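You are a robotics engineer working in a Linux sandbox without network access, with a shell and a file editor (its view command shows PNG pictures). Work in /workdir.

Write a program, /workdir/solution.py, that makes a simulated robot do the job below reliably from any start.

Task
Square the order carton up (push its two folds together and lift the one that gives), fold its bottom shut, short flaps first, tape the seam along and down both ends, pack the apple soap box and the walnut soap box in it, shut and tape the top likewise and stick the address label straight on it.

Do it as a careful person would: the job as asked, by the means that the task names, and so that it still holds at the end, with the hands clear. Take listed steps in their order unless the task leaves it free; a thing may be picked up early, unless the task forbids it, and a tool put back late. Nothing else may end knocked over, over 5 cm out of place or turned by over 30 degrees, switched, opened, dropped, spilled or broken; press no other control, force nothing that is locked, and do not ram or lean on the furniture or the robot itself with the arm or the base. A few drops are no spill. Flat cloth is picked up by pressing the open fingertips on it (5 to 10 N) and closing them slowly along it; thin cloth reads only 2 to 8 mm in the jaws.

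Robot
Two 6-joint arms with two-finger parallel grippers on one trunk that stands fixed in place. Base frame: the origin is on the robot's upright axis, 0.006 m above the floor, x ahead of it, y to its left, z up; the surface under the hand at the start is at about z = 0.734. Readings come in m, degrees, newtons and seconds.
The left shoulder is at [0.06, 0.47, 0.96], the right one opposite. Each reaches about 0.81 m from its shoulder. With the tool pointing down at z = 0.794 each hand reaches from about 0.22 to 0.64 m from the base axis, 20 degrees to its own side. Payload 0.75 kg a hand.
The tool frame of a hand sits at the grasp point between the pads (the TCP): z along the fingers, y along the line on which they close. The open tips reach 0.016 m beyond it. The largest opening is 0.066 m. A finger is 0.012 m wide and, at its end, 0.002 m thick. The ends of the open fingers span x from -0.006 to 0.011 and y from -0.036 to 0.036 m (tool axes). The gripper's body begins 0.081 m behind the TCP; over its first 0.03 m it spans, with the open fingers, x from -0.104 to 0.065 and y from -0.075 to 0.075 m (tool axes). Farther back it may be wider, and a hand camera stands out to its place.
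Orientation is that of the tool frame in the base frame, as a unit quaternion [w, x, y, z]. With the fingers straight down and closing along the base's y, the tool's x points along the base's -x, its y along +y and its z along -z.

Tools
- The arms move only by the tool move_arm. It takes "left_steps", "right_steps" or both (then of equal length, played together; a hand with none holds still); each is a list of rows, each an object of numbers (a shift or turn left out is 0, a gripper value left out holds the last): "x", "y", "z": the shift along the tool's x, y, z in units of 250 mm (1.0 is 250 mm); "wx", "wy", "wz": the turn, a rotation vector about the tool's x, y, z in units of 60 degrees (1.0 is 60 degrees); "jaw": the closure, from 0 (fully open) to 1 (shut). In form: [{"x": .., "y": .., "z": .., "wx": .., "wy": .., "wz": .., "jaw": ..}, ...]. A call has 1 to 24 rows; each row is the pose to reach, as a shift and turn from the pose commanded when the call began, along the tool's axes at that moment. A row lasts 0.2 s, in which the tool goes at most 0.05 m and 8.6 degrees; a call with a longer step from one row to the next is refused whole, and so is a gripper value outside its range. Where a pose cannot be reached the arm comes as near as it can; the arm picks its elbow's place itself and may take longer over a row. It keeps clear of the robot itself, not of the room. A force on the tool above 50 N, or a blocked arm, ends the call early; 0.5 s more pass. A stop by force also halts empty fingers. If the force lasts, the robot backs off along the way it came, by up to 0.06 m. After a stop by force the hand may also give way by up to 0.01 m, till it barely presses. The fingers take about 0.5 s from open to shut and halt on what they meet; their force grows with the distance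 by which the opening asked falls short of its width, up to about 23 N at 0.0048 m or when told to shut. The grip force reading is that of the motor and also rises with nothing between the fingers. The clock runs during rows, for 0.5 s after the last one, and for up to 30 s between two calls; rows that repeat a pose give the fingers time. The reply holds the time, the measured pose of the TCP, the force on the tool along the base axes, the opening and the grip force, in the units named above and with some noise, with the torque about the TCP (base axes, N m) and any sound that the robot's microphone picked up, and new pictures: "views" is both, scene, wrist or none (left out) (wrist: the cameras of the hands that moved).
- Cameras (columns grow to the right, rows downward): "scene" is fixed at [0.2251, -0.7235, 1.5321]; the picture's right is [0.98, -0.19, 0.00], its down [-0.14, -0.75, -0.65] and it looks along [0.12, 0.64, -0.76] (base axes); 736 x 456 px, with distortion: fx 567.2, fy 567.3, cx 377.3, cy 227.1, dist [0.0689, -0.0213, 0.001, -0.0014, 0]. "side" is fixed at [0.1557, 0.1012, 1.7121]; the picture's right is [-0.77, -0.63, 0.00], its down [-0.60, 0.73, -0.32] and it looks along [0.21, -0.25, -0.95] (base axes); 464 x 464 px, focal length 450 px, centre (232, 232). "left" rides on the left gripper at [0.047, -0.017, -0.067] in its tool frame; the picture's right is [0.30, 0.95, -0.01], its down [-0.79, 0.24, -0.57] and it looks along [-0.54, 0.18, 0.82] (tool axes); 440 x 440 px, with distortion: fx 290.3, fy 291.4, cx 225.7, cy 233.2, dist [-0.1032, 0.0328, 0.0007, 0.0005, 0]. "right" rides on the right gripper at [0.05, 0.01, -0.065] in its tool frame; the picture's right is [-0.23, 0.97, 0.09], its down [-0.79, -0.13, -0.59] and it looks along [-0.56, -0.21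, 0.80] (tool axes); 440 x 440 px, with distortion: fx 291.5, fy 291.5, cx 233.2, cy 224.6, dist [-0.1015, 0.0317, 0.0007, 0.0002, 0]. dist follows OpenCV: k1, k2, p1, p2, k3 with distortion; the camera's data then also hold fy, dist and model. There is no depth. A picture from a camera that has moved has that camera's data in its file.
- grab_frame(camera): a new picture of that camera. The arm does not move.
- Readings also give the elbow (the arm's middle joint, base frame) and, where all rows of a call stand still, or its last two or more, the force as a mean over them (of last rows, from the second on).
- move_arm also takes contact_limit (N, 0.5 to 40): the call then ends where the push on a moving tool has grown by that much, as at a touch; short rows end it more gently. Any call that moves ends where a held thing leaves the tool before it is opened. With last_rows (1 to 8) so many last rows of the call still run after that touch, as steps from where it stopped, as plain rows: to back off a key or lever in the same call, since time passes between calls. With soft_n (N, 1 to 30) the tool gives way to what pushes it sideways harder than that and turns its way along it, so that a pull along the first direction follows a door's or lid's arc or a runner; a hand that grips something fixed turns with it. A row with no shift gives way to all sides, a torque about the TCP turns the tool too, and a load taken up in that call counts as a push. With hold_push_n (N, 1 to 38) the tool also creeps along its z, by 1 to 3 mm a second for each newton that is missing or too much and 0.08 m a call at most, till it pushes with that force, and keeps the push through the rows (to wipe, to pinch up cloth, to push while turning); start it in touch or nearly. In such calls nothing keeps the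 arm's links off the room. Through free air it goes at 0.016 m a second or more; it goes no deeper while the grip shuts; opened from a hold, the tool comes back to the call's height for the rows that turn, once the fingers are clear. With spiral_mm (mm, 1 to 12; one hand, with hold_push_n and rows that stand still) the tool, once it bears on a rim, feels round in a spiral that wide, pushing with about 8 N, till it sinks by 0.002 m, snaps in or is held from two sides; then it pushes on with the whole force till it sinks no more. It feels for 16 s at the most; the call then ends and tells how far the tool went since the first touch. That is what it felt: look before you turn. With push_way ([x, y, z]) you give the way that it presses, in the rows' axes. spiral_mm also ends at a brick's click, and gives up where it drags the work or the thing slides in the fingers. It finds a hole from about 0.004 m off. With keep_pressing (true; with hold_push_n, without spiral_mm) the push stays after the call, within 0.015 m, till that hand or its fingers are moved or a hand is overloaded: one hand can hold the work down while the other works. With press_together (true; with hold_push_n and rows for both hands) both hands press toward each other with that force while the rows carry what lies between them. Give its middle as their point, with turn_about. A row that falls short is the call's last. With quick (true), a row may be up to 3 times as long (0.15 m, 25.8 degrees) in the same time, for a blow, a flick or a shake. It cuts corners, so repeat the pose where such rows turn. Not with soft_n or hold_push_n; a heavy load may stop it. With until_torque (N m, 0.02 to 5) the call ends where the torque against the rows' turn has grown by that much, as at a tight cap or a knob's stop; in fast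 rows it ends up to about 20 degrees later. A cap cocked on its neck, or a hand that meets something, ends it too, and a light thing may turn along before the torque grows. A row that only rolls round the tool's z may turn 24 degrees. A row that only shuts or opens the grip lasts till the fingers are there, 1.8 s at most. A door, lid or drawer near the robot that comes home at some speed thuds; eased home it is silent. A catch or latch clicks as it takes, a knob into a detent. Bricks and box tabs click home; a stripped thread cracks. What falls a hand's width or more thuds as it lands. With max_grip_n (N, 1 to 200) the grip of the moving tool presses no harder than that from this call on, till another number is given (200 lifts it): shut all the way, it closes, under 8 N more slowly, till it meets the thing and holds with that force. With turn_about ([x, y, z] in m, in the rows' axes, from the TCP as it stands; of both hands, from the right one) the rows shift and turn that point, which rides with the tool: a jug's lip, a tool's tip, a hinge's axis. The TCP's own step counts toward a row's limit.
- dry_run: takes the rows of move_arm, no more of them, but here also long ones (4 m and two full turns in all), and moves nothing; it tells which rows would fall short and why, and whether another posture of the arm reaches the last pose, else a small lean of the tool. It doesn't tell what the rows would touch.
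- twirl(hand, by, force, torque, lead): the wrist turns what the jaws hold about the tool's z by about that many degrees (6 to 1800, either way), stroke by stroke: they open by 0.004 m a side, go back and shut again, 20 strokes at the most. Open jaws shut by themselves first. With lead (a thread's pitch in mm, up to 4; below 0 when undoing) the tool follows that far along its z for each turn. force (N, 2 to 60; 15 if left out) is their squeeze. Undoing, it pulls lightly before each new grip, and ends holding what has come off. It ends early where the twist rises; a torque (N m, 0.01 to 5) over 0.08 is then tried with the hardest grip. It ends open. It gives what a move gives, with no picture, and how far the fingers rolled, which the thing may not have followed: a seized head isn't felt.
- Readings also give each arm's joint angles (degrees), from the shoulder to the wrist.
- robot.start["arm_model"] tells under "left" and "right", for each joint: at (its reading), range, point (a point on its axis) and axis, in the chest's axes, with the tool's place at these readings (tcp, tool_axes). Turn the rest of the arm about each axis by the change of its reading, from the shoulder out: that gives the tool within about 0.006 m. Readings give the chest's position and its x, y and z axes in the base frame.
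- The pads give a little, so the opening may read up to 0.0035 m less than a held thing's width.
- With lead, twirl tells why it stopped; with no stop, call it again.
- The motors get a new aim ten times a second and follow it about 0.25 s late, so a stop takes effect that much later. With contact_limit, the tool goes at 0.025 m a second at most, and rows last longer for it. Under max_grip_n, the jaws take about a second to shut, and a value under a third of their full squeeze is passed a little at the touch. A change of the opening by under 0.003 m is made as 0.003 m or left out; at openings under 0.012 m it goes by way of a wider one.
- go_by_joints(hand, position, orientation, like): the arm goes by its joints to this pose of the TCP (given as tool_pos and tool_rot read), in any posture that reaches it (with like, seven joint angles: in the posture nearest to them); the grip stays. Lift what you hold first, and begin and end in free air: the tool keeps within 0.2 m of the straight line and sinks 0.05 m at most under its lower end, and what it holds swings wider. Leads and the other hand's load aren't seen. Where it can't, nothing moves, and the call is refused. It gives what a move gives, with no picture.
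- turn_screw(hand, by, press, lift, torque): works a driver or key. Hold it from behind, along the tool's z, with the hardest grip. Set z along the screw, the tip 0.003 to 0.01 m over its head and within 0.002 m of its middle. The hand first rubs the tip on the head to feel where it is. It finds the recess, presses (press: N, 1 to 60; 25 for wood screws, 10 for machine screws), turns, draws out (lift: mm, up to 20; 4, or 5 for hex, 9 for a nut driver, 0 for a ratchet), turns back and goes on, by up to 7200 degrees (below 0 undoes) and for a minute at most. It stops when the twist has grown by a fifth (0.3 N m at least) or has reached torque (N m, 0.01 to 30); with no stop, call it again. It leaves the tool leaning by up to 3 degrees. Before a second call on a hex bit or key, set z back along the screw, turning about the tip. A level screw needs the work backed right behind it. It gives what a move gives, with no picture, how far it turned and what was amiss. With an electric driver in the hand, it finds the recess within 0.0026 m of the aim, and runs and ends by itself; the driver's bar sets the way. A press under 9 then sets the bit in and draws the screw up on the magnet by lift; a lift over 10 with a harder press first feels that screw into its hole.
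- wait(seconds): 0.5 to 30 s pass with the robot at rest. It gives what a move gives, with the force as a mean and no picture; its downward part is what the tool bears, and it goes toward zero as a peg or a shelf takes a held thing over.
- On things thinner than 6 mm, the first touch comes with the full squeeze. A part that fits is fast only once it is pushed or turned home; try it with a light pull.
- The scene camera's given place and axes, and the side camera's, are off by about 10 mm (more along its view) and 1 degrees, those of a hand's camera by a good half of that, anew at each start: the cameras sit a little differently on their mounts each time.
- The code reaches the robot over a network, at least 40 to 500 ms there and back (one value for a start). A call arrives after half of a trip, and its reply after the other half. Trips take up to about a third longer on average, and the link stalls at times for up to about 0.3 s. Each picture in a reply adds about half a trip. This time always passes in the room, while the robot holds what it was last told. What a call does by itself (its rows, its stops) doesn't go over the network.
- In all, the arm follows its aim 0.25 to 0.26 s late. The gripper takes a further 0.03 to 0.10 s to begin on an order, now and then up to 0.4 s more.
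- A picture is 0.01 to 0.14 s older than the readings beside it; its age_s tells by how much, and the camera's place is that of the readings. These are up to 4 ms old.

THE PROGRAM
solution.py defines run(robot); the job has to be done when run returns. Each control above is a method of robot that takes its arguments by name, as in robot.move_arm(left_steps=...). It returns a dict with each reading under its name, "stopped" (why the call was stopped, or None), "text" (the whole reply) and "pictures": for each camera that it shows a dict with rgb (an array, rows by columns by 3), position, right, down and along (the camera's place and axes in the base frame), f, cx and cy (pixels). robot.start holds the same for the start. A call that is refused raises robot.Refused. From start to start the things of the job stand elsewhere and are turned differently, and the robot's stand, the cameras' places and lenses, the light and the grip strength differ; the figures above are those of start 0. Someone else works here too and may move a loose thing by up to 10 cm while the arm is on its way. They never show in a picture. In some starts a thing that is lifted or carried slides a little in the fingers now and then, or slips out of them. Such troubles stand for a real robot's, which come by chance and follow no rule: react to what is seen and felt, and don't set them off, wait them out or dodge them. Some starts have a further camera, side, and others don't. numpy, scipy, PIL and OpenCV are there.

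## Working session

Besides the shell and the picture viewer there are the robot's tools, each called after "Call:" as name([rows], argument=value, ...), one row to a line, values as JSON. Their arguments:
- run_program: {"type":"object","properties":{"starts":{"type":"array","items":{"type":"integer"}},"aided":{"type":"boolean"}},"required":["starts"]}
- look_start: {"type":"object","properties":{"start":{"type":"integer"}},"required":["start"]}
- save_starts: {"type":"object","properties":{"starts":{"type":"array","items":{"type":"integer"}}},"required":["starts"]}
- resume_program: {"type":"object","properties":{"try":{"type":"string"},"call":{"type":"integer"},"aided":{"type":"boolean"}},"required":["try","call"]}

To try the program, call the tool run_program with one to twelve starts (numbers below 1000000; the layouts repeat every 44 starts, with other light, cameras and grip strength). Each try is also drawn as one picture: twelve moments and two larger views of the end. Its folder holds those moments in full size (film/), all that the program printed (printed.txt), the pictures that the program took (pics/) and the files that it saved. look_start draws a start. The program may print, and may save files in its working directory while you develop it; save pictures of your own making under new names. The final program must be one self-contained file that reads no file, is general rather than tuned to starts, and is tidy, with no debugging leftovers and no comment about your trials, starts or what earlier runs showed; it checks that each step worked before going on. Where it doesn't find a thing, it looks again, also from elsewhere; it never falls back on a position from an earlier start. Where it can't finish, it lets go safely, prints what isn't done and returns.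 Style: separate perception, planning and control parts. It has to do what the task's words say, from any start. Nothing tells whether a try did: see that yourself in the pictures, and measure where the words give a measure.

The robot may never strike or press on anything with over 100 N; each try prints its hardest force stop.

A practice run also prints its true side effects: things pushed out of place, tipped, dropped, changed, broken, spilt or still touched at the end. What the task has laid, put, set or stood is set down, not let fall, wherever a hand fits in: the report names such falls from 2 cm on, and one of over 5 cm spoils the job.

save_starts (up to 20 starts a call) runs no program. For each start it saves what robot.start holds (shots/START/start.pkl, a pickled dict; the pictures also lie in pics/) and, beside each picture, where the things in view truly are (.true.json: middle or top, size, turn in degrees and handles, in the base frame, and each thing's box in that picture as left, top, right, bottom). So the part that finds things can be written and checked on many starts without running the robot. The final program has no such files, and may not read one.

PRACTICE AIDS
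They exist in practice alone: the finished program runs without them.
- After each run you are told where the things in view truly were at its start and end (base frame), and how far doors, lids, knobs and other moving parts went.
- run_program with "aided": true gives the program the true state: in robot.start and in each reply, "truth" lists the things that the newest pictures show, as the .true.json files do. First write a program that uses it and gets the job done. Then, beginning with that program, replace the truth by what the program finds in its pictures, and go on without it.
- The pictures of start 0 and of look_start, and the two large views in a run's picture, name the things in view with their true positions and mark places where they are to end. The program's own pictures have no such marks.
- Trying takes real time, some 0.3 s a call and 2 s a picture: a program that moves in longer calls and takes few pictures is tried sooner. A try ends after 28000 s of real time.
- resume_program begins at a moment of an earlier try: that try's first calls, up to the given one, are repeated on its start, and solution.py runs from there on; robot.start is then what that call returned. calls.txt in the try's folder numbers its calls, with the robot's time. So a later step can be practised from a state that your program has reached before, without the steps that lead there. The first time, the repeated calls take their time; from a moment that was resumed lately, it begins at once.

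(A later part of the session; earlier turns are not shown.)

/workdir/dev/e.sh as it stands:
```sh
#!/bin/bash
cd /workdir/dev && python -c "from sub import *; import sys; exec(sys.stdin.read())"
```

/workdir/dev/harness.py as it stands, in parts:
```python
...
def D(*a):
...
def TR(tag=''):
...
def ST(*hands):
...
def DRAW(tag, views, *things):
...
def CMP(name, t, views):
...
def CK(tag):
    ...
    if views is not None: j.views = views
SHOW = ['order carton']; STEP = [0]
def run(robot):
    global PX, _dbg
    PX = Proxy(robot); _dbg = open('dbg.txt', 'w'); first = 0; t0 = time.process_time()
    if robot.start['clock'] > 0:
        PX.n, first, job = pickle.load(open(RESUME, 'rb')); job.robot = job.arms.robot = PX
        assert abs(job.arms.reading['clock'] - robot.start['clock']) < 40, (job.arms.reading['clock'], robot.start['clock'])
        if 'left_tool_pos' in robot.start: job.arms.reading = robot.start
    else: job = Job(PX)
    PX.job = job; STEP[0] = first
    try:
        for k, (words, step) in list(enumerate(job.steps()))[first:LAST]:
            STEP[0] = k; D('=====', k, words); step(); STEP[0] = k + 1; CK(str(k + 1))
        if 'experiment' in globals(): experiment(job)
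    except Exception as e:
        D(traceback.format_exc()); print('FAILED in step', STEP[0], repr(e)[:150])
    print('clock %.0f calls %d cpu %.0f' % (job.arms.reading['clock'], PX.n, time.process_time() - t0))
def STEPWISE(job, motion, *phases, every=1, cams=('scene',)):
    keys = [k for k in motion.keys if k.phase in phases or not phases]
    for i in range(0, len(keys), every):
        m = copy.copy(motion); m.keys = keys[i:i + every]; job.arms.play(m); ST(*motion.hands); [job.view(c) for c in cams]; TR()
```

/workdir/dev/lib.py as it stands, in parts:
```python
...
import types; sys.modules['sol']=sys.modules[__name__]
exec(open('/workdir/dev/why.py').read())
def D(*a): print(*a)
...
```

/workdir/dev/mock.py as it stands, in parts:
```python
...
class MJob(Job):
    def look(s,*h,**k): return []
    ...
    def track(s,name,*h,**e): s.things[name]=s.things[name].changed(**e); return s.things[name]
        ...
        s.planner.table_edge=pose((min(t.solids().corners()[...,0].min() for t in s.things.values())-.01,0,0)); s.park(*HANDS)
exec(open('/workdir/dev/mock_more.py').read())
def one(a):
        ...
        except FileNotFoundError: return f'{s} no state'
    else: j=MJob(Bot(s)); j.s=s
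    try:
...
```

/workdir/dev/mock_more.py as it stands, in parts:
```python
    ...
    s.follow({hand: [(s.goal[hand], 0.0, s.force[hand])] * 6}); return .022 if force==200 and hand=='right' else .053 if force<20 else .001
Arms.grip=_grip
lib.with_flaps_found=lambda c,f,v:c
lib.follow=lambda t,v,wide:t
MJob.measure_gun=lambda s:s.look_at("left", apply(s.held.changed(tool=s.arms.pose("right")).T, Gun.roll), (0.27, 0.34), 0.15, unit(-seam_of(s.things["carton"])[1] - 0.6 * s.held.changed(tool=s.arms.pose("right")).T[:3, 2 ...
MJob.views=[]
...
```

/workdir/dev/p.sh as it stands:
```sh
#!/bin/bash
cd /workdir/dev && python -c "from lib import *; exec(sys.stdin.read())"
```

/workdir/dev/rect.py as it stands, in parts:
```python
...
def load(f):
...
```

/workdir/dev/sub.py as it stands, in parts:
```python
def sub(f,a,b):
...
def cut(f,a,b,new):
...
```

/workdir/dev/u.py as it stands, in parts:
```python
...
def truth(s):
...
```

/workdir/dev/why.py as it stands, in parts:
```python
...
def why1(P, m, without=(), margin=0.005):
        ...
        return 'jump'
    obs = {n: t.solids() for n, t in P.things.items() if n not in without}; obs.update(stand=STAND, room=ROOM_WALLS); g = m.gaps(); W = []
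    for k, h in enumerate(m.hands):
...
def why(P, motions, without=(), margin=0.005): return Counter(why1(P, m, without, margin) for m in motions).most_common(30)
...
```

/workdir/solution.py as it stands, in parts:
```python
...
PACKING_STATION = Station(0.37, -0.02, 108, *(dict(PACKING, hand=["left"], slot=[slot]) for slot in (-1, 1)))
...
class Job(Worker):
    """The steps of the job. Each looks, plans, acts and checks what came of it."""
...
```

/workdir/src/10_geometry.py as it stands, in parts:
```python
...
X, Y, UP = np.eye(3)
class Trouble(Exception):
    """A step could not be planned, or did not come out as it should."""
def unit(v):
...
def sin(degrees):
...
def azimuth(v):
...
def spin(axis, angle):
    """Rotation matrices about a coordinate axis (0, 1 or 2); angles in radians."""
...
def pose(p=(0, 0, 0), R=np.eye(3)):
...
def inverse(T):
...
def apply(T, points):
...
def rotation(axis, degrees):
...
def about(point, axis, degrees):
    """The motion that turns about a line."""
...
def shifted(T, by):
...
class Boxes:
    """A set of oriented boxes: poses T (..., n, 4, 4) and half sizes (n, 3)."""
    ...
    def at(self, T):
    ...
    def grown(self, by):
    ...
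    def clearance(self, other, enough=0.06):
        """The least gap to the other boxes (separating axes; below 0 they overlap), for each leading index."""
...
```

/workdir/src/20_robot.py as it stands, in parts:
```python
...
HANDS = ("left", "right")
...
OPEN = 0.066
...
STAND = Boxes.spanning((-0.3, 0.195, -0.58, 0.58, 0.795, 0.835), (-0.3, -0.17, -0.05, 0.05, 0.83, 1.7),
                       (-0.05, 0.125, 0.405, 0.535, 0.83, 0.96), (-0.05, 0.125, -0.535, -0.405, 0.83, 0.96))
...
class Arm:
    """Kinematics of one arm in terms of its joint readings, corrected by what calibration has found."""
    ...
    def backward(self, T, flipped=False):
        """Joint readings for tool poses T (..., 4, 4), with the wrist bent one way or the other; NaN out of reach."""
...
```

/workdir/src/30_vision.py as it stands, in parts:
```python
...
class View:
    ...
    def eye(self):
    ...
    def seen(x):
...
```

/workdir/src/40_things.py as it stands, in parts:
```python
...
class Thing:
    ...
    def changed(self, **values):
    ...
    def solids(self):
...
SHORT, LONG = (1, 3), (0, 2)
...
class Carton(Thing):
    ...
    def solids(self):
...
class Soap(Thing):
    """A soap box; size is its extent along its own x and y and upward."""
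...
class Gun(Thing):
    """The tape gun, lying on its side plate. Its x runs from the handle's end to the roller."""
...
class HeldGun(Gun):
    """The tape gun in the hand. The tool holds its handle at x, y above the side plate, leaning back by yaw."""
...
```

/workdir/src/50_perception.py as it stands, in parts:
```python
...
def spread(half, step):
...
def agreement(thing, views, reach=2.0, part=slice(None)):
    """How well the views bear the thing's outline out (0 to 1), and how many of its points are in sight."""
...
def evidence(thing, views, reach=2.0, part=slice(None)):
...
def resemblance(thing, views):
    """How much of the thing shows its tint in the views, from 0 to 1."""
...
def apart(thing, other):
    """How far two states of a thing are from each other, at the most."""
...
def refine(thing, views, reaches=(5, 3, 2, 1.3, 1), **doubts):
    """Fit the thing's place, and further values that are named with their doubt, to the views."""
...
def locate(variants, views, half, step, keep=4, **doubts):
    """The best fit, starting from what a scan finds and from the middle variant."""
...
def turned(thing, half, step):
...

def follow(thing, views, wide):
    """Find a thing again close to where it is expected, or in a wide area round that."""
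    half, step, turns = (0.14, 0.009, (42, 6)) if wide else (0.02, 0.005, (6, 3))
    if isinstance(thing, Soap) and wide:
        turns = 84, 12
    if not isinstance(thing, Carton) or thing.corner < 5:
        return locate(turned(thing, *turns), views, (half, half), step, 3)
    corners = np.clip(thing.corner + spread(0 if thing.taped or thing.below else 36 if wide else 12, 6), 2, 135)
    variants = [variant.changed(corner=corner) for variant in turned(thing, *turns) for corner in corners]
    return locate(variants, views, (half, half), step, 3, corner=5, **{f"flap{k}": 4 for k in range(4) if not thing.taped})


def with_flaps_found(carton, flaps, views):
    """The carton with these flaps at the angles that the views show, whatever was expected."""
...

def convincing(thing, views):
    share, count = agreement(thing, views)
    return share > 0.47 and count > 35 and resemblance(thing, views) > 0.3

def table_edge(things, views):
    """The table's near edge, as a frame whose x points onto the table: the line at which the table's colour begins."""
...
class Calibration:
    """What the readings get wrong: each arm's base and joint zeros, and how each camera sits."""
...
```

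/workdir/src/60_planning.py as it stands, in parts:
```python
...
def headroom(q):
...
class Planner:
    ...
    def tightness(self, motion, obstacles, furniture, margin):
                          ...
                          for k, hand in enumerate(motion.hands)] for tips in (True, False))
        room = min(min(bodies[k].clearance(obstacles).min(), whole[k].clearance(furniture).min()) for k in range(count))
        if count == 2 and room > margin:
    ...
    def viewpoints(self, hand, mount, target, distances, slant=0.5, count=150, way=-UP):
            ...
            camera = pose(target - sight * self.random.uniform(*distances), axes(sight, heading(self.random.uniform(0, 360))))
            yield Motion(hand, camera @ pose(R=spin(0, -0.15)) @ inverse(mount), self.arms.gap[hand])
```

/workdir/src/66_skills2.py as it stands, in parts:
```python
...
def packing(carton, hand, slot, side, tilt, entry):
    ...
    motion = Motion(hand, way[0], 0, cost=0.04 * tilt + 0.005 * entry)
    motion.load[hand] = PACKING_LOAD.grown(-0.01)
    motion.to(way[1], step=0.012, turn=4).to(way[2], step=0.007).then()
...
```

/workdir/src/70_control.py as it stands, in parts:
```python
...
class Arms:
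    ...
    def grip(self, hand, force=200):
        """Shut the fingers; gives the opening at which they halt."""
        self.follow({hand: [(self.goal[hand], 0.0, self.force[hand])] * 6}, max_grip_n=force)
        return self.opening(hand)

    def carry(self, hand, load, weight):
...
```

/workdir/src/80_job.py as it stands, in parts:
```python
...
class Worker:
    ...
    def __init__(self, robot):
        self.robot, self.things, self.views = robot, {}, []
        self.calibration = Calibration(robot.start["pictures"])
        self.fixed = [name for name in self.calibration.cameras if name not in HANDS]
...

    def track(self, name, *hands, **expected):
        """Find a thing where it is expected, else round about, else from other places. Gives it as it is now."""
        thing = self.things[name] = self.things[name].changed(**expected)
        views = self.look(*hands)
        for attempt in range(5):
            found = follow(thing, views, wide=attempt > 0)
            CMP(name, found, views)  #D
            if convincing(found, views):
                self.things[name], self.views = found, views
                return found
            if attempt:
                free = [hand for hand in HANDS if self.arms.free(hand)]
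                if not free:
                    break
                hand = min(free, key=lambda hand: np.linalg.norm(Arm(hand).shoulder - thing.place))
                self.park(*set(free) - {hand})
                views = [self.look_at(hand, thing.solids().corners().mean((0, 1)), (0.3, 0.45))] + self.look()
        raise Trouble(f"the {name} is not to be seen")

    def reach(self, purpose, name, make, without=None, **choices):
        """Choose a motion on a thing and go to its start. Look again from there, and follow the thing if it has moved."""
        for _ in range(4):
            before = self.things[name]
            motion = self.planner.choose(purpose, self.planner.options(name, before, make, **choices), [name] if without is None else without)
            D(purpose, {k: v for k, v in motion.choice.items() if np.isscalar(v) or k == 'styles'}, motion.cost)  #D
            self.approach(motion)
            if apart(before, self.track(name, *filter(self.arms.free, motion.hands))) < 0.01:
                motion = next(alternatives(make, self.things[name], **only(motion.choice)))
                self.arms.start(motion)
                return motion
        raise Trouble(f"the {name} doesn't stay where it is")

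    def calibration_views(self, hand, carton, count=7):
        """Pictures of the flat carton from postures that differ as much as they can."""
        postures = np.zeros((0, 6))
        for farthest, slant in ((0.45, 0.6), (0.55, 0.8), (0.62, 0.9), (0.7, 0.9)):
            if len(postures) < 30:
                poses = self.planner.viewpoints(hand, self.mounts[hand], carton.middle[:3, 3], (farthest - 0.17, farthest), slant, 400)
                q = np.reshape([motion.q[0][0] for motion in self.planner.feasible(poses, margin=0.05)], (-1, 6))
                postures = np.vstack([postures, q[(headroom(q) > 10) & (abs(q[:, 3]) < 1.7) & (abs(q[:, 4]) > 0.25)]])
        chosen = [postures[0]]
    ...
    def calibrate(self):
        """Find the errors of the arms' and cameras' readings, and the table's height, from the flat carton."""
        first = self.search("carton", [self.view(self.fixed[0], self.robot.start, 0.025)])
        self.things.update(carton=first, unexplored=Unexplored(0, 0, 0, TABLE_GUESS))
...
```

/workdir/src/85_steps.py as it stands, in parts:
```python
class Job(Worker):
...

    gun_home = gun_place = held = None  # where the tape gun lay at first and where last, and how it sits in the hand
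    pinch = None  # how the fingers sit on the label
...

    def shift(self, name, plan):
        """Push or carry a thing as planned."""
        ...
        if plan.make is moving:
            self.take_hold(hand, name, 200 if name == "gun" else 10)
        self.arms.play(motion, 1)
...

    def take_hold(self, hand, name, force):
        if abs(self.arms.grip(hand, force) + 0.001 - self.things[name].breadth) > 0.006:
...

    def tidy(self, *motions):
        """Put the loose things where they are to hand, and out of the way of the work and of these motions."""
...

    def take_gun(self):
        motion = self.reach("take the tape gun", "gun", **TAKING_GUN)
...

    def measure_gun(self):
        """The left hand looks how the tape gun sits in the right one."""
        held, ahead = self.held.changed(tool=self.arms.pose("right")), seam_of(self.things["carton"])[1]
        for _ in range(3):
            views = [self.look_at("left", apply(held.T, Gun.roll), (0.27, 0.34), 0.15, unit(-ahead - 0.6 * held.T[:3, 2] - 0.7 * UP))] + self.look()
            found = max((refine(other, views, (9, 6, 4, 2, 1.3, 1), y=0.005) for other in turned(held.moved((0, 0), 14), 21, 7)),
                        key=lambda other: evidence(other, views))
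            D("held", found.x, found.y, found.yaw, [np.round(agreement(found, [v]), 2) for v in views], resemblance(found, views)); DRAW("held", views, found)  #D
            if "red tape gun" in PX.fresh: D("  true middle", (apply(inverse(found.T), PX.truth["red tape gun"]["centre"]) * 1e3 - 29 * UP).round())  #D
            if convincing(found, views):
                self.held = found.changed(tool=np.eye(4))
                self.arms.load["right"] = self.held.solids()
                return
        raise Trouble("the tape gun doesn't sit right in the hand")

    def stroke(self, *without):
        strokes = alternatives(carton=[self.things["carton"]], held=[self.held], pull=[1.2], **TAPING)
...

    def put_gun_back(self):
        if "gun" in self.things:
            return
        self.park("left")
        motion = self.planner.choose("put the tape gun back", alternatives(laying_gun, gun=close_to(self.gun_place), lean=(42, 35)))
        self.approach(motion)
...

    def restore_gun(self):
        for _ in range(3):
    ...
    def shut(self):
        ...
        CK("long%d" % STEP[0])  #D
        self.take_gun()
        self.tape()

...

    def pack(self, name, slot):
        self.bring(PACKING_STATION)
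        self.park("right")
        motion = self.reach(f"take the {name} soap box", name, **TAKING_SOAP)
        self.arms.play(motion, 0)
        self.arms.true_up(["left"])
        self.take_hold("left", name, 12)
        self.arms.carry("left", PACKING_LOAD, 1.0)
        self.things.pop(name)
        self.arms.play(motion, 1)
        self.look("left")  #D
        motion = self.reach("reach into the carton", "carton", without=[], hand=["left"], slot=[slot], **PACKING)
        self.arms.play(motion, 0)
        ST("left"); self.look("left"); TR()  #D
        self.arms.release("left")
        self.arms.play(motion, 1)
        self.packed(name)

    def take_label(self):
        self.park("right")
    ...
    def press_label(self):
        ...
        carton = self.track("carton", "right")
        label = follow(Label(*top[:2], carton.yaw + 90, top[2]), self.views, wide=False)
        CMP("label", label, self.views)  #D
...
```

```bash
cd /workdir && dev/e.sh <<'EOF'
sub(40,'''    hold, breadth, drag = (0, 0, 0.015), 0.054, 0.0  # where the fingertips take it to put it aside, and what pull that needs
''','''    hold, drag = (0, 0, 0.015), 0.0  # where the fingertips take it to put it aside, and what pull that needs
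    breadth, gap, squeeze, weight = 0.054, OPEN, 12, 1.0  # between the fingers, shut and open; in newtons
''')
sub(40,'''    hold, breadth, drag = (-0.05, -0.0173, 0.018), 0.022, 3.0
''','''    hold, drag = (-0.05, -0.0173, 0.018), 3.0
    breadth, gap, squeeze, weight = 0.022, 0.05, 200, 3.5
''')
sub(60,'self.q, self.make, self.choice, self.load = None, None, None, {}','self.q, self.make, self.choice, self.grip, self.load = None, None, None, None, {}')
sub(60,'''    def viewpoints(''','''    def retreat(self, hand):
        """A short, straight motion that gains the hand as much room as it can."""
        T, model = self.arms.target(hand), self.arms.models[hand]
        ways = unit([-T[:3, 2], *product((-1, 0, 1), (-1, 0, 1), (0.2, 1, 3))])
        q = model.backward(shifted(T, np.multiply.outer((0.01, 0.03, 0.06), ways)), self.arms.flipped(hand))
        room = model.boxes(np.nan_to_num(q), self.arms.opening(hand), load=self.arms.load[hand]).clearance(self.obstacles([hand]))
        gains = np.where(headroom(q) > 0, room, -1).sum(0) + 0.005 * ways[:, 2]
        return self.arms.here(hand).by(0.06 * ways[gains.argmax()], step=0.008)

    def viewpoints(''')
sub(65,'''    gap = min(thing.breadth + 0.028, OPEN)
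    motion = Motion(hand, shifted(twisted @ grasp, 0.05 * UP), gap,''','''    motion = Motion(hand, shifted(twisted @ grasp, 0.05 * UP), thing.gap,''')
sub(65,'return motion.then().by(0.05 * UP, gap=gap)','return motion.then().by(0.05 * UP, gap=thing.gap)')
cut(66,'def taking_gun(','def taping(','''def taking(thing, hand, grip, height, turn=0, cost=0.0):
    """The jaws may stand turned a little against the thing, which then gives way. Phases: down to it; up."""
    grasp = thing.T @ grip
    twisted = about(grasp[:3, 3], UP, turn)
    motion = Motion(hand, shifted(twisted @ grasp, min(height, 0.07) * UP), thing.gap, thing.solids()[:3], cost=cost + 0.05 * abs(turn))
    motion.grip, motion.breadth = grip, thing.breadth
    return motion.to(twisted @ grasp, step=0.012).then().by(height * UP, gap=0, step=0.008, carry=True)


def laying(thing, hand, grip):
    """Phases: down onto the table; up without it."""
    grasp = thing.T @ grip
    motion = Motion(hand, shifted(grasp, 0.05 * UP), 0, cost=thing.cost)
    motion.load[hand] = thing.solids().at(inverse(grasp)).grown(-0.008)
    return motion.to(shifted(grasp, 0.015 * UP), step=0.012).to(grasp, step=0.004).then().by(0.06 * UP, gap=thing.gap, step=0.012)


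def taking_gun(gun, lean, turn):
    return taking(gun, "right", HeldGun(lean).grip, 0.1, turn, 0.2 * abs(lean - 42))


def taping(''')
cut(66,'def taking_soap(','def packing(','''def taking_soap(soap, end):
    return taking(soap, "left", pose(R=rotation(UP, end)) @ PACKING_GRIP, 0.05)


def packing(''')
sub(66,'TAKING_SOAP = dict(make=taking_soap, hand=["left"], end=(0, 180))','TAKING_SOAP = dict(make=taking_soap, end=(0, 180))')
sub(70,'''    def give(self, hand, q, force):''','''    def flipped(self, hand):
        """Is the wrist bent backward?"""
        return (self.goal[hand] + self.models[hand].offsets)[4] < 0

    def give(self, hand, q, force):''')
sub(70,'''                        model = self.models[hand]
                        q = model.backward(at, (self.goal[hand] + model.offsets)[4] < 0)
''','''                        q = self.models[hand].backward(at, self.flipped(hand))
''')
EOF
cat dev/sub.py; grep -n "def taping(\|def packing(" src/66*
```

```text
def sub(f,a,b):
    import glob
    f=glob.glob('/workdir/src/%s*'%f)[0] if str(f).isdigit() else f
    s=open(f).read(); assert s.count(a)==1,(f,a,s.count(a)); open(f,'w').write(s.replace(a,b))
def cut(f,a,b,new):
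    "replace from marker a up to (not incl.) marker b"
    import glob
    f=glob.glob('/workdir/src/%s*'%f)[0] if str(f).isdigit() else f
    s=open(f).read(); assert s.count(a)==1,(f,a,s.count(a)); i=s.index(a); j=len(s) if b is None else s.index(b,i+1); open(f,'w').write(s[:i]+new+s[j:])
137:def taping(def taping(carton, held, first, last, pull=1.2):
181:def packing(def packing(carton, hand, slot, side, tilt, entry):
```

```bash
cd /workdir && dev/e.sh <<'EOF'
sub(66,'def taping(def taping(','def taping(')
sub(66,'def packing(def packing(','def packing(')
cut(50,'def follow(','def with_flaps_found','''def follow(thing, views, wide):
    """Find a thing again close to where it is expected (0), in a wide area round that (1), or lying any way in a wider one (2)."""
    half, step, turns = ((0.02, 0.005, (6, 3)), (0.14, 0.009, (42, 6)), (0.3, 0.009, (90 if isinstance(thing, Carton) else 176, 8)))[wide]
    if isinstance(thing, Soap) and wide:
        turns = 84, 12
    if not isinstance(thing, Carton) or thing.corner < 5:
        return locate(turned(thing, *turns), views, (half, half), step, 3)
    corners = np.clip(thing.corner + spread(0 if thing.taped or thing.below else 36 if wide else 12, 12 if wide else 6), 2, 135)
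    variants = [variant.changed(corner=corner) for variant in turned(thing, *turns) for corner in corners]
    return locate(variants, views, (half, half), step, 3, corner=5, **{f"flap{k}": 4 for k in range(4) if not thing.taped})


''')
cut(80,'    def track(self','    def calibration_views','''    def track(self, name, *hands, **expected):
        """Find a thing where it is expected, else round about, else from other places. Gives it as it is now."""
        thing = self.things[name] = self.things[name].changed(**expected)
        views = self.look(*hands)
        for wide in (0, 1, 1, 2, 2):
            found = follow(thing, views, wide)
            CMP(name, found, views)  #D
            if convincing(found, views):
                self.things[name], self.views = found, views
                return found
            if wide:
                free = [hand for hand in HANDS if self.arms.free(hand)]
                if not free:
                    break
                hand = min(free, key=lambda hand: np.linalg.norm(Arm(hand).shoulder - thing.place))
                self.park(*set(free) - {hand})
                views = [self.look_at(hand, thing.solids().corners().mean((0, 1)), (0.3, 0.45))] + self.look()
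        raise Trouble(f"the {name} is not to be seen")

    def notice_changes(self):
        """Has a loose thing gone from its place to another one that the last views show?"""
        moved = False
        for name in {*LOOSE, "feeder"} & set(self.things):
            thing = self.things[name]
            if not convincing(thing, self.views):
                found = follow(thing, self.views, 1)
                if convincing(found, self.views) and apart(found, thing) > 0.012 and agreement(found, self.views)[0] > 0.6:
                    D("moved!", name); CMP(name, found, self.views)  #D
                    self.things[name], moved = found, True
        return moved

    def reach(self, purpose, name, make, without=None, **choices):
        """Choose a motion on a thing and go to its start. Look again from there, and start anew if anything has moved."""
        for _ in range(4):
            before = self.things[name]
            motion = self.planner.choose(purpose, self.planner.options(name, before, make, **choices), [name] if without is None else without)
            D(purpose, {k: v for k, v in motion.choice.items() if np.isscalar(v) or k == 'styles'}, motion.cost)  #D
            self.approach(motion)
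            if apart(before, self.track(name, *filter(self.arms.free, motion.hands))) < 0.01 and not self.notice_changes():
                motion = next(alternatives(make, self.things[name], **only(motion.choice)))
                self.arms.start(motion)
                return motion
        raise Trouble(f"the {name} doesn't stay where it is")

    def holds(self, hand, thing):
        return abs(self.arms.opening(hand) + 0.001 - thing.breadth) < 0.006

    def take_hold(self, hand, name):
        self.arms.grip(hand, self.things[name].squeeze)
        if not self.holds(hand, self.things[name]):
            raise Trouble(f"the {name} is not between the fingers")

    def take(self, name, **skill):
        motion = self.reach(f"take the {name}", name, **skill)
        hand, thing = motion.hands[0], self.things[name]
        self.arms.play(motion, 0)
        self.arms.true_up([hand])
        self.take_hold(hand, name)
        self.carried[hand] = name, self.things.pop(name), motion.grip
        self.arms.carry(hand, thing.solids().at(inverse(thing.T @ motion.grip)), thing.weight)
        self.arms.play(motion, 1)

    def put_back(self, hand):
        """Lay what the hand carries where it lay, or else find where it has fallen."""
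        name, thing, grip = self.carried[hand]
        if self.holds(hand, thing):
            motion = self.planner.choose(f"put the {name} back", alternatives(laying, thing=close_to(thing), hand=[hand], grip=[grip]), margin=0)
            self.approach(motion)
            self.arms.true_up([hand])
            self.arms.play(motion, 0)
            self.things[name] = motion.choice["thing"]
        else:
            motion, below = None, self.arms.pose(hand) @ inverse(grip)
            self.things[name] = thing.changed(x=below[0, 3], y=below[1, 3], yaw=azimuth(below[:3, 0]))
        del self.carried[hand]
        self.arms.release(hand, thing.gap)
        if motion:
            self.arms.play(motion, 1)

    def withdraw(self):
        """Stop pushing, let go of what is not being carried, and draw the hands back from whatever they touch."""
        self.arms.play(self.arms.here(HANDS).to(force=0, rows=4))
        for hand in HANDS:
            if self.arms.free(hand) and self.arms.opening(hand) > self.arms.gap[hand] + 0.003:
                self.arms.release(hand, min(self.arms.opening(hand) + 0.02, OPEN))
            if self.arms.boxes(hand).clearance(self.planner.obstacles([hand])) < 0.015:
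                self.arms.play(self.planner.retreat(hand))

    def let_go(self):
        """From whatever the hands were doing, put down what they carry and bring them clear."""
        self.withdraw()
        self.park(*set(HANDS) - set(self.carried))
        for hand in list(self.carried):
            self.put_back(hand)
            self.park(hand)

''')
sub(80,'''        self.calibration = Calibration(''','''        self.carried = {}  # for a hand: the name of a thing, how it lay, and the hand's pose on it
        self.calibration = Calibration(''')
sub(80,'''        first = self.search("carton", [self.view''','''        self.things.clear()
        first = self.search("carton", [self.view''')
sub(70,'''        """Shut the fingers; gives the opening at which they halt."""
        self.follow({hand: [(self.goal[hand], 0.0, self.force[hand])] * 6}, max_grip_n=force)
        return self.opening(hand)
''','''        self.follow({hand: [(self.goal[hand], 0.0, self.force[hand])] * 6}, max_grip_n=force)
''')
sub(85,'''    gun_home = gun_place = held = None  # where the tape gun lay at first and where last, and how it sits in the hand''','''    gun_home = held = None  # where the tape gun lay at first, and how it sits in the hand''')
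sub(85,'self.take_hold(hand, name, 200 if name == "gun" else 10)','self.take_hold(hand, name)')
cut(85,'    def take_hold(','    def tidy(','')
sub(85,'''    def shift(self, name, plan):''','''    def recover(self):
        """After a step has gone wrong: bring the hands clear, see anew how everything stands, and tidy up."""
        self.let_go()
        if self.planner.table_edge is not None:
            self.things["carton"] = with_flaps_found(self.track("carton"), SHORT + LONG, self.views)
            for name in set(self.things) - {"carton", "leaflet"}:
                if name in Soap.tints and self.things["carton"].below and self.packed(name):
                    del self.things[name]
                else:
                    self.track(name)
            self.tidy()

    def shift(self, name, plan):''')
cut(85,'    def take_gun(','    def stroke(','''    def measure_gun(self):
        """The left hand looks how the tape gun sits in the right one."""
        held, ahead = self.held.changed(tool=self.arms.pose("right")), seam_of(self.things["carton"])[1]
        for _ in range(3):
            views = [self.look_at("left", apply(held.T, Gun.roll), (0.25, 0.34), 0.05, unit(-ahead - 0.75 * held.T[:3, 2] - 0.7 * UP))] + self.look()
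            found = max((refine(other, views, (9, 6, 4, 2, 1.3, 1), y=0.005) for other in turned(held.moved((0, 0), 14), 21, 7)),
                        key=lambda other: evidence(other, views))
            D("held", found.x, found.y, found.yaw, [np.round(agreement(found, [v]), 2) for v in views], resemblance(found, views)); DRAW("held", views, found)  #D
            if "red tape gun" in PX.fresh: D("  true middle", (apply(inverse(found.T), PX.truth["red tape gun"]["centre"]) * 1e3 - 29 * UP).round())  #D
            if convincing(found, views, tinted=0):
                self.held = found.changed(tool=np.eye(4))
                self.arms.load["right"] = self.held.solids()
                return
        raise Trouble("the tape gun doesn't sit right in the hand")

''')
sub(50,'''def convincing(thing, views):
    share, count = agreement(thing, views)
    return share > 0.47 and count > 35 and resemblance(thing, views) > 0.3''','''def convincing(thing, views, tinted=0.3):
    share, count = agreement(thing, views)
    return share > 0.47 and count > 35 and resemblance(thing, views) >= tinted''')
cut(85,'    def put_gun_back(','    def restore_gun(','''    def put_gun_back(self):
        self.let_go()
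        self.track("gun")

''')
sub(85,'''        self.take_gun()
        self.tape()''','''        self.take("gun", **TAKING_GUN)
        _, gun, grip = self.carried["right"]
        self.gun_home, self.held = self.gun_home or gun, HeldGun(np.degrees(np.arcsin(grip[0, 2])))
        self.tape()''')
cut(85,'    def pack(self','    def take_label(','''    def pack(self, name, slot):
        if name not in self.things:
            return
        self.bring(PACKING_STATION)
        self.park("right")
        self.take(name, **TAKING_SOAP)
        self.look("left")  #D
        motion = self.reach("reach into the carton", "carton", without=[], hand=["left"], slot=[slot], **PACKING)
        self.arms.play(motion, 0)
        ST("left"); self.look("left"); TR()  #D
        soap = self.carried.pop("left")[1]
        self.arms.release("left")
        self.arms.play(motion, 1)
        if not self.packed(name):
            self.things[name] = soap
            raise Trouble(f"the {name} soap box is not in the carton")

''')
sub(85,'self.views, wide=False)','self.views, wide=0)')
open('/workdir/src/90_run.py','w').write('''

def run(robot):
    job = Job(robot)

    def succeeds(*actions):
        try:
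            for action in actions:
                action()
        except (Trouble, robot.Refused) as trouble:
            D(traceback.format_exc())  #D
            print("Trouble:", trouble)
            return False
        return True

    for k, (_, step) in enumerate(job.steps()):
        if not succeeds(step) and not any(succeeds(job.recover, step) for _ in range(3)):
            succeeds(job.let_go) or succeeds(job.withdraw)
            print("Not done:", "; ".join(words for words, _ in job.steps()[k:]))
            return
    print("The carton is packed, taped and labelled.")
''')
sub('/workdir/dev/harness.py',"""STEP[0] = k; D('=====', k, words); step(); STEP[0] = k + 1; CK(str(k + 1))""","""STEP[0] = k; D('=====', k, words)
            for attempt in range(TRIES):
                try:
                    if attempt: job.recover(); CK('%dr%d' % (k, attempt))
                    step(); break
                except (Trouble, robot.Refused) as e:
                    if attempt == TRIES - 1: raise
                    D('TROUBLE', repr(e), [l.name for l in traceback.extract_tb(e.__traceback__)][1:]); print('step', k, repr(e)[:100]); job.look(); TR()
            STEP[0] = k + 1; CK(str(k + 1))""")
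sub('/workdir/dev/harness.py',"SHOW = ['order carton']; STEP = [0]","SHOW = ['order carton']; STEP = [0]; TRIES = 3")
s=open('/workdir/dev/mock_more.py').read()
s=s.replace("Arms.grip=_grip","MJob.holds=lambda *a:True\nMJob.notice_changes=lambda s:False").replace("(0.27, 0.34), 0.15","(0.25,0.34),0.05").replace("0.6 * s.held","0.75 * s.held")
open('/workdir/dev/mock_more.py','w').write(s)
EOF
cd dev && sed -i 's/^    else: j=MJob(Bot(s)); j.s=s/    else: j=MJob(Bot(s)); j.s=s\n    j.carried=getattr(j,"carried",{})/' mock.py && time G='zzz' python mock.py 3 17 2>&1 | cut -c1-400
```

```text
 0 371s cpu9 TROUBLE 5 no way to look there
 1 658s cpu27 TROUBLE 15 no way to lay the label on the carton
 2 785s cpu26 
 3 754s cpu33 
 4 789s cpu40 
 5 152s cpu16 TROUBLE 3 no place to work on the carton
 6 815s cpu31 
 7 698s cpu38 TROUBLE 15 no way to lay the label on the carton
 8 750s cpu31 
 9 779s cpu30 
10 450s cpu20 TROUBLE 8 no way to reach into the carton
11 434s cpu26 TROUBLE 8 no way to reach into the carton
12 820s cpu35 
13 774s cpu30 
14 800s cpu27 
15 434s cpu23 TROUBLE 8 no way to reach into the carton
16 421s cpu19 TROUBLE 8 no way to reach into the carton
17 758s cpu32 
18 461s cpu28 TROUBLE 8 no way to reach into the carton
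19 773s cpu31 
20 814s cpu29 
21 262s cpu12 TROUBLE 5 no way to look there
22 802s cpu29 
23 256s cpu11 TROUBLE 5 no way to look there
24 424s cpu19 TROUBLE 8 no way to reach into the carton
25 441s cpu21 TROUBLE 8 no way to reach into the carton
26 815s cpu29 
27 124s cpu17 TROUBLE 3 no place to work on the carton
28 236s cpu11 TROUBLE 5 no way to look there
29 no state
30 no state
31 797s cpu33 
32 138s cpu19 TROUBLE 3 no place to work on the carton
33 761s cpu30 
34 805s cpu30 
35 463s cpu22 TROUBLE 8 no way to reach into the carton
36 786s cpu30 
37 779s cpu29 
38 742s cpu29 
39 780s cpu30 
real	8m18.870s
user	16m15.410s
sys	0m1.491s
```

```bash
cd /workdir && dev/e.sh <<'EOF'
sub(60,'''            yield Motion(hand, camera @ pose(R=spin(0, -0.15)) @ inverse(mount), self.arms.gap[hand])''','''            yield Motion(hand, camera @ pose(R=spin(0, -0.15)) @ inverse(mount), self.arms.gap[hand], cost=0.6 * np.linalg.norm(sight - way) / slant)''')
sub(60,'''self.q, self.make, self.choice, self.grip, self.load = None, None, None, None, {}''','''self.q, self.make, self.choice, self.grip, self.load, self.around = None, None, None, None, {}, Boxes()''')
sub(60,'''whole[k].clearance(furniture).min())''','''whole[k].clearance(furniture + motion.around).min())''')
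sub(66,'''    motion.load[hand] = PACKING_LOAD.grown(-0.01)''','''    motion.load[hand], motion.around = PACKING_LOAD.grown(-0.01), carton.solids()''')
sub(80,'def reach(self, purpose, name, make, without=None, **choices):','def reach(self, purpose, name, make, **choices):')
sub(80,', [name] if without is None else without)',', [name])')
sub(85,'without=[], ','')
sub(85,'(0.25, 0.34), 0.05,','(0.25, 0.34), 0.15,')
sub('/workdir/dev/mock_more.py','(0.25,0.34),0.05','(0.25,0.34),0.15')
sub('/workdir/dev/why.py',"obs.update(stand=STAND, room=ROOM_WALLS); g =","obs.update(stand=STAND, room=ROOM_WALLS, around=m.around); g =")
EOF
cd dev && WHY=1 python mock.py 3 4 5 27 32 2>&1 | tr '|' '\n' | awk 'NR%4==1' | cut -c1-230;  G=WHY python mock.py 15 16 1 7 | cut -c1-400
```

```text
 5 152s cpu59   station [ 0.36 -0.05] 112.0 0.91 handling[[(l rail-feeder p0, 12), (l cam-feeder p0, 12), (l d405-feeder p0, 8)]] 
   station [ 0.42 -0.08] 112.0 1.02 handling[[(l cam-feeder p0, 12), (l rail-feeder p0, 10), (l d405-feeder p0, 7)]] 
   station [ 0.36 -0.08] 104.0 1.11 handling[[(l cam-feeder p0, 12), (l rail-feeder p0, 10), (l d405-feeder p0, 7)]] 
   station [ 0.39 -0.1 ] 112.0 1.25 handling[[(l rail-feeder p0, 12), (l cam-feeder p0, 12), (l d405-feeder p0, 8)]] 
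   station [ 0.39 -0.08] 128.0 1.3 handling[[(l j3 p2, 12), (l rail-feeder p0, 12), (l cam-feeder p0, 12)], [(r j1 p4, 19), (r reach p4, 16), (r j5 p2, 9)]] 
   station [ 0.34 -0.05] 104.0 1.32 handling[[(l rail-feeder p0, 12), (l cam-feeder p0, 12), (l d405-feeder p0, 8)]] 
   station [ 0.39 -0.1 ] 104.0 1.37 handling[[(l cam-feeder p0, 10), (l d405-feeder p3, 8), (l rail-feeder p0, 8)]] 
   station [ 0.42 -0.1 ] 104.0 1.44 folding[[(l reach p1, 8), (l d405-work p1, 2), (l cam-work p1, 2)]] 
   station [ 0.44 -0.1 ] 112.0 1.5 folding[[(l reach p1, 12)]] 
   station [ 0.34 -0.08] 96.0 1.55 handling[[(l cam-feeder p0, 12), (l rail-feeder p0, 10), (l d405-feeder p0, 7)]] 
   station [ 0.44 -0.1 ] 104.0 1.61 folding[[(l reach p1, 12)]] 
   station [ 0.39 -0.05] 128.0 1.68 handling[[(l rail-feeder p0, 12), (l cam-feeder p0, 12), (l j3 p2, 11)], [(r j1 p4, 20), (r reach p4, 8), (r reach p3, 8)]] 
   station [ 0.39 -0.05] 120.0 0.75 handling[[(l rail-feeder p0, 12), (l cam-feeder p0, 12), (l finger-feeder p0, 8)]] 
   station [ 0.36 -0.02] 112.0 0.95 handling[[(l rail-feeder p0, 12), (l cam-feeder p0, 12), (l d405-feeder p0, 8)]] 
   station [ 0.39 -0.08] 104.0 1.12 handling[[(l rail-feeder p0, 12), (l cam-feeder p0, 12), (l d405-feeder p0, 8)]] 
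   station [ 0.36 -0.08] 104.0 1.2 handling[[(l rail-feeder p0, 12), (l cam-feeder p0, 12), (l d405-feeder p0, 8)]] 
   station [ 0.42 -0.1 ] 112.0 1.33 folding[[(l reach p1, 8), (l d405-work p1, 2), (l cam-work p1, 2)]] 
   station [ 0.42 -0.08] 120.0 1.39 handling[[(l rail-feeder p0, 12), (l cam-feeder p0, 12), (l finger-feeder p0, 8)]] 
   station [ 0.36 -0.05] 128.0 1.52 handling[[(l j3 p2, 12), (l rail-feeder p0, 12), (l cam-feeder p0, 12)]] 
   station [ 0.36 -0.02] 104.0 1.56 handling[[(l rail-feeder p0, 12), (l cam-feeder p0, 12), (l d405-feeder p0, 8)]] 
   station [ 0.36 -0.08] 96.0 1.58 handling[[(l rail-feeder p0, 12), (l cam-feeder p0, 12), (l d405-feeder p0, 8)]] 
   station [ 0.44 -0.08] 120.0 1.69 handling[[(l rail-feeder p0, 12), (l cam-feeder p0, 12), (l finger-feeder p0, 8)]] 
   station [0.36 0.  ] 120.0 1.71 handling[[(l rail-feeder p0, 10), (l finger-feeder p0, 8), (l j4 p4, 8)]] 
32 138s cpu67   station [ 0.39 -0.05] 112.0 0.0 handling[[(l d405-feeder p0, 11), (l rail-feeder p0, 8), (l fore-feeder p0, 6)]] 
   station [ 0.39 -0.05] 120.0 0.57 handling[[(l rail-feeder p0, 12), (l fore-feeder p0, 10), (l cam-feeder p0, 8)]] 
   station [ 0.36 -0.05] 104.0 0.71 handling[[(l d405-feeder p0, 10), (l d405-feeder p4, 8), (l fore-feeder p0, 6)]] 
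   station [ 0.36 -0.08] 112.0 0.75 handling[[(l rail-feeder p0, 12), (l d405-feeder p0, 11), (l fore-feeder p0, 10)]] 
   station [ 0.39 -0.08] 120.0 0.85 handling[[(l fore-feeder p0, 12), (l rail-feeder p0, 12), (l j3 p3, 8)]] 
   station [ 0.42 -0.08] 104.0 0.94 handling[[(l wrist-feeder p4, 8), (l d405-feeder p4, 8), (l d405-feeder p0, 8)]] 
   station [ 0.36 -0.08] 104.0 0.94 handling[[(l d405-feeder p0, 10), (l d405-feeder p4, 8), (l rail-feeder p0, 8)]] 
   station [ 0.44 -0.08] 112.0 1.04 handling[[(l d405-feeder p4, 8), (l d405-feeder p0, 8), (l wrist-feeder p4, 6)]] 
   station [ 0.39 -0.05] 128.0 1.14 handling[[(l j3 p2, 12), (l fore-feeder p0, 12), (l rail-feeder p0, 12)]] 
   station [ 0.44 -0.02] 120.0 1.19 folding[[(r reach p0, 8), (r cam-work p1, 2), (r j3 p1, 2)]] 
   station [ 0.42 -0.05] 128.0 1.22 folding[[(r reach p0, 8), (r cam-work p1, 2), (r j3 p1, 2)]] 
   station [ 0.39 -0.08] 96.0 1.3 handling[[(l d405-feeder p4, 12), (l rail-feeder p0, 8), (l d405-feeder p0, 8)]] 
 1 658s cpu0 WHY lay the label on the carton [(l reach p0, 6)] | TROUBLE 15 no way to lay the label on the carton
 7 698s cpu0 WHY lay the label on the carton [(l reach p0, 4), (l d405-feeder p0, 2)] | TROUBLE 15 no way to lay the label on the carton
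```

```bash
cd /workdir && cat dev/plan.py; dev/p.sh <<'EOF'
from mock import *
import __main__; __main__.MJob=MJob
for s in (5,27,32,1,7):
    j=pickle.load(open(f'/tmp/fail_{s}.pkl','rb'))
    print(s,{n:(round(t.x,3),round(t.y,3),round(t.yaw)) for n,t in j.things.items()}, j.planner.table_edge[:2,3])
    if j.pinch is not None: print(j.pinch.round(2)[:3])
EOF
```

```text
from lib import *
def plan(things,size=330,extra=(),tag=''):
    im=np.full((size*2//3,size,3),255,np.uint8); sc=size/1.25
    px=lambda P:np.int32(np.c_[(.52-P[:,1])*sc,(.85-P[:,0])*sc]*8)
    cols=dict(carton=(220,170,110),apple=(0,180,0),walnut=(150,0,200),gun=(230,0,0),feeder=(90,90,90),leaflet=(190,190,190),stand=(200,220,255))
    for n,b in [('stand',STAND)]+[(n,t.solids()) for n,t in things.items()]:
        for c in b.corners().reshape(-1,8,3): h=cv2.convexHull(px(c)); cv2.fillConvexPoly(im,h,cols.get(n,(0,0,0)),cv2.LINE_AA,3)
    for b in extra:
        for c in b.corners().reshape(-1,8,3): cv2.polylines(im,[cv2.convexHull(px(c))],True,(0,0,255),1,cv2.LINE_AA,3)
    for h in HANDS: cv2.circle(im,tuple(px(Arm(h).shoulder[None])[0]),int(.6*sc*8),(0,150,150),1,cv2.LINE_AA,3)
    cv2.rectangle(im,(0,0),(size-1,size*2//3-1),(0,0,0)); cv2.putText(im,str(tag),(3,15),0,.5,(0,0,0)); return im
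if __name__=='__main__':
    LL=pickle.load(open('/workdir/dev/layouts.pkl','rb'))
    grid([plan({n:SEARCHES[n][0].changed(**dict(zip(('x','y','yaw','table'),LL[s][n]))) for n in SEARCHES},250,tag=s) for s in range(40)],7)
5 {'carton': (np.float64(0.378), np.float64(-0.133), -85), 'leaflet': (0.709, -0.186, -87), 'feeder': (0.472, 0.161, -87), 'gun': (np.float64(0.427), np.float64(-0.578), 54), 'apple': (np.float64(0.4), np.float64(0.39), -130), 'walnut': (np.float64(0.32), np.float64(0.31), -24)} [0.2023 0.    ]
27 {'carton': (0.406, -0.143, -91), 'leaflet': (0.758, -0.218, -88), 'feeder': (0.53, 0.136, -88), 'gun': (np.float64(0.472), np.float64(-0.527), 32), 'apple': (np.float64(0.48), np.float64(0.31), 171), 'walnut': (np.float64(0.36), np.float64(0.31), 32)} [0.266 0.   ]
32 {'carton': (np.float64(0.364), np.float64(-0.109), -85), 'leaflet': (np.float64(0.842), np.float64(-0.031), -77), 'feeder': (0.427, 0.241, -60), 'gun': (np.float64(0.469), np.float64(-0.521), -4), 'apple': (np.float64(0.36), np.float64(0.39), -73), 'walnut': (np.float64(0.56), np.float64(0.27), -156)} [0.1789 0.    ]
1 {'carton': (np.float64(0.42), np.float64(-0.12), 130), 'leaflet': (np.float64(0.884), np.float64(-0.322), -80), 'feeder': (0.61, -0.011, -75), 'gun': (np.float64(0.52), np.float64(-0.638), 24)} [0.2373 0.    ]
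[[-0.26  0.    0.97 -0.04]
 [ 0.97  0.    0.26  0.01]
 [ 0.    1.    0.    0.  ]]
7 {'carton': (np.float64(0.395), np.float64(-0.095), 138), 'leaflet': (np.float64(0.77), np.float64(-0.157), -90), 'feeder': (0.532, 0.081, -55), 'gun': (np.float64(0.497), np.float64(-0.538), 12)} [0.1883 0.    ]
[[ 0.26 -0.    0.97 -0.04]
 [-0.97 -0.    0.26  0.01]
 [ 0.   -1.    0.    0.  ]]
```

```bash
cd /workdir && dev/e.sh <<'EOF'
sub(66,'def handling(carton, styles, goal, turn=0, height=0.0):','def handling(carton, styles, goal, turn=0, height=0.0, higher=0.0):')
sub(66,'raised = wanted @ [UP,','raised = (wanted + (0, higher)) @ [UP,')
sub(66,'''PUSHING = dict(make=handling,''','''STANDING_UP = dict(LIFTING, turn=[90], higher=(0, 0.028))
PUSHING = dict(make=handling,''')
sub(66,'cost = goal.cost + height + sum(','cost = goal.cost + height + 10 * higher + sum(')
sub(85,'dict(LIFTING, turn=[90])','STANDING_UP')
EOF
cd dev && G='move the' python mock.py 3 4 5 27 32 3 2>&1 | cut -c1-330
```

```text
 5 181s cpu4 move the carton [{left: (40, -9, -9), right: (0, -9, -9)}, 0.21, 90, 0.028] 2.07
27 157s cpu4 move the carton [{left: (180, 9, 9), right: (0, 9, -9)}, 0.21, 90, 0.028] 1.85
32 168s cpu4 move the carton [{left: (140, 9, 9), right: (0, 9, -9)}, 0.21, 90, 0.028] 2.09
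 3 142s cpu5 move the carton [{left: (0, -9, -9), right: (0, 9, -9)}, 0.21, 90, 0] 1.23
```

```bash
cd /workdir && dev/e.sh <<'EOF'
sub(66,'''    raised = (wanted + (0, higher)) @ [UP, UP @ rotation(axis, turn)]  # off the middle of the wall, where the hand would be too near the table
    for hand, (slant, *tilts) in styles.items():
''','''    for hand, (slant, *tilts) in styles.items():  # off the middle of the wall, where the hand would be too near the table
        raised = (wanted + (0, higher * (1 - 0.5 * abs(sin(slant))))) @ [UP, UP @ rotation(axis, turn)]
''')
EOF
cd dev && G='move the' python mock.py 3 4 5 27 32 2>&1 | cut -c1-330; cd ..; dev/p.sh <<'EOF'
from mock import *
import __main__; __main__.MJob=MJob
import glob
for s in range(40):
    try: j=pickle.load(open(f'/tmp/mock_{s}_14.pkl','rb'))
    except: continue
    P=j.planner; c=j.things['carton']; f=j.things['feeder']
    tk=sorted(P.feasible(P.options('feeder',f,**TAKING_LABEL),('feeder',*HANDS)),key=lambda m:m.cost)
    o=[];seen=set()
    for t in tk:
        k=(t.choice['swing'],t.choice['roll'])
        if k in seen: continue
        seen.add(k)
        m=P.best(P.options('carton',c,grip=[label_grip(*k)],**LAYING_LABEL),('carton',*HANDS))
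        o.append('%s b%d %.1f+%s'%(k,t.choice['bend'],t.cost,'%.1f'%m.cost if m else '-'))
    print(s,np.round([f.x,f.y,f.yaw],2),np.round([c.x,c.y,c.yaw],2),o[:4])
EOF
```

```text
 5 181s cpu3 move the carton [{left: (40, -9, -9), right: (0, -9, -9)}, 0.21, 90, 0.028] 2.2
27 157s cpu4 move the carton [{left: (180, 9, 9), right: (0, 9, -9)}, 0.21, 90, 0.028] 1.85
32 167s cpu13 move the carton [{left: (40, -9, -9), right: (0, 9, -9)}, 0.21, 90, 0.028] 2.26
1 [  0.61  -0.01 -75.  ] [  0.42  -0.12 130.  ] ['(-75, 1) b35 2.7+-', '(-75, -1) b27 3.1+-']
2 [   0.56    0.14 -124.  ] [  0.42  -0.1  138.  ] ['(0, 1) b20 1.0+0.4', '(0, -1) b20 1.0+0.5', '(-25, -1) b20 1.2+0.4', '(-25, 1) b20 1.2+0.4']
3 [  0.56   0.15 -75.  ] [  0.39  -0.07 138.  ] ['(-25, -1) b20 1.6+0.3', '(-25, 1) b35 1.7+0.4', '(-50, 1) b27 1.7+0.9', '(-50, -1) b27 1.7+1.1']
4 [  0.57   0.14 -69.  ] [  0.42  -0.1  138.  ] ['(-25, 1) b35 1.7+0.4', '(-50, 1) b27 1.7+1.0', '(-50, -1) b27 1.7+1.1', '(-25, -1) b20 1.9+0.4']
6 [  0.54   0.1  -94.  ] [  0.39  -0.1  138.  ] ['(-25, 1) b20 1.2+0.4', '(-25, -1) b20 1.2+0.4', '(-50, 1) b27 1.7+1.0', '(-50, -1) b27 1.7+1.1']
7 [  0.53   0.08 -55.  ] [  0.39  -0.1  138.  ] ['(-75, -1) b20 2.5+-', '(-75, 1) b20 2.6+-']
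8 [  0.66   0.17 -87.  ] [  0.42  -0.1  138.  ] ['(0, -1) b20 1.0+0.5', '(0, 1) b27 1.2+0.4', '(-25, 1) b20 1.2+0.4', '(-25, -1) b20 1.2+0.4']
9 [   0.54    0.07 -118.  ] [  0.42  -0.1  138.  ] ['(0, -1) b20 1.0+0.5', '(0, 1) b20 1.0+0.4', '(-25, 1) b20 1.2+0.4', '(-25, -1) b20 1.2+0.4']
12 [  0.63   0.04 -81.  ] [  0.39  -0.07 138.  ] ['(-50, -1) b20 1.7+0.9', '(-50, 1) b35 1.9+0.9', '(-75, -1) b27 2.6+-', '(-75, 1) b35 2.7+-']
13 [  0.61   0.27 -97.  ] [  0.42  -0.1  138.  ] ['(0, -1) b20 1.0+0.5', '(0, 1) b20 1.0+0.4', '(-25, 1) b20 1.2+0.4', '(25, 1) b20 1.2+0.5']
14 [  0.58  -0.   -83.  ] [  0.39  -0.12 130.  ] ['(-50, 1) b20 2.0+1.0', '(-75, -1) b27 2.5+-', '(-75, 1) b20 2.6+-', '(-50, -1) b50 3.0+1.1']
17 [  0.61   0.08 -94.  ] [  0.39  -0.07 138.  ] ['(-25, -1) b20 1.2+0.3', '(-50, 1) b27 1.7+0.9', '(-50, -1) b27 1.7+0.9', '(-25, 1) b27 1.8+0.4']
19 [  0.51   0.12 -99.  ] [  0.39  -0.1  138.  ] ['(0, 1) b27 1.2+0.4', '(0, -1) b27 1.2+0.5', '(-25, 1) b20 1.4+0.4', '(-25, -1) b20 1.4+0.4']
20 [   0.55    0.07 -111.  ] [  0.42  -0.1  138.  ] ['(0, 1) b20 1.1+0.4', '(-25, 1) b20 1.2+0.4', '(-25, -1) b20 1.2+0.4', '(0, -1) b20 1.3+0.5']
22 [  0.58   0.18 -93.  ] [  0.42  -0.1  138.  ] ['(0, 1) b20 1.0+0.4', '(0, -1) b20 1.0+0.5', '(-25, 1) b20 1.2+0.4', '(-25, -1) b20 1.2+0.4']
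24 [   0.6     0.06 -106.  ] [  0.42  -0.1  138.  ] ['(-25, 1) b20 0.9+0.3', '(-25, -1) b20 1.1+0.2', '(0, -1) b20 1.3+0.3', '(-50, 1) b27 1.4+0.7']
26 [  0.57   0.15 -81.  ] [  0.42  -0.1  138.  ] ['(-25, -1) b20 1.2+0.4', '(-25, 1) b20 1.2+0.4', '(0, -1) b20 1.5+0.5', '(-50, 1) b27 1.7+1.0']
31 [  0.53   0.15 -67.  ] [  0.39  -0.07 138.  ] ['(-50, 1) b27 1.7+0.9', '(-50, -1) b27 1.7+1.1', '(-25, 1) b27 1.8+0.4', '(-25, -1) b50 2.3+0.3']
33 [  0.67   0.1  -86.  ] [  0.42  -0.1  138.  ] ['(0, -1) b20 1.1+0.5', '(-25, -1) b20 1.2+0.4', '(-25, 1) b27 1.5+0.4', '(-50, 1) b27 1.7+1.0']
34 [  0.55   0.11 -94.  ] [  0.42  -0.1  138.  ] ['(-25, 1) b20 1.2+0.4', '(-25, -1) b20 1.2+0.4', '(0, -1) b20 1.4+0.5', '(-50, 1) b27 1.7+1.0']
36 [  0.61   0.18 -89.  ] [  0.42  -0.1  138.  ] ['(0, -1) b20 1.0+0.5', '(0, 1) b20 1.1+0.4', '(-25, 1) b20 1.2+0.4', '(-25, -1) b20 1.2+0.4']
37 [  0.53   0.26 -81.  ] [  0.42  -0.1  138.  ] ['(0, 1) b20 1.1+0.4', '(0, -1) b20 1.1+0.5', '(-25, 1) b20 1.2+0.4', '(-25, -1) b20 1.2+0.4']
38 [   0.61    0.18 -104.  ] [  0.42  -0.1  138.  ] ['(0, -1) b20 1.0+0.5', '(0, 1) b20 1.0+0.4', '(-25, 1) b20 1.2+0.4', '(-25, -1) b20 1.2+0.4']
39 [  0.6   0.1 -89. ] [  0.42  -0.1  138.  ] ['(-25, -1) b20 1.2+0.4', '(-25, 1) b27 1.5+0.4', '(-50, 1) b27 1.7+1.0', '(-50, -1) b27 1.7+1.1']
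```

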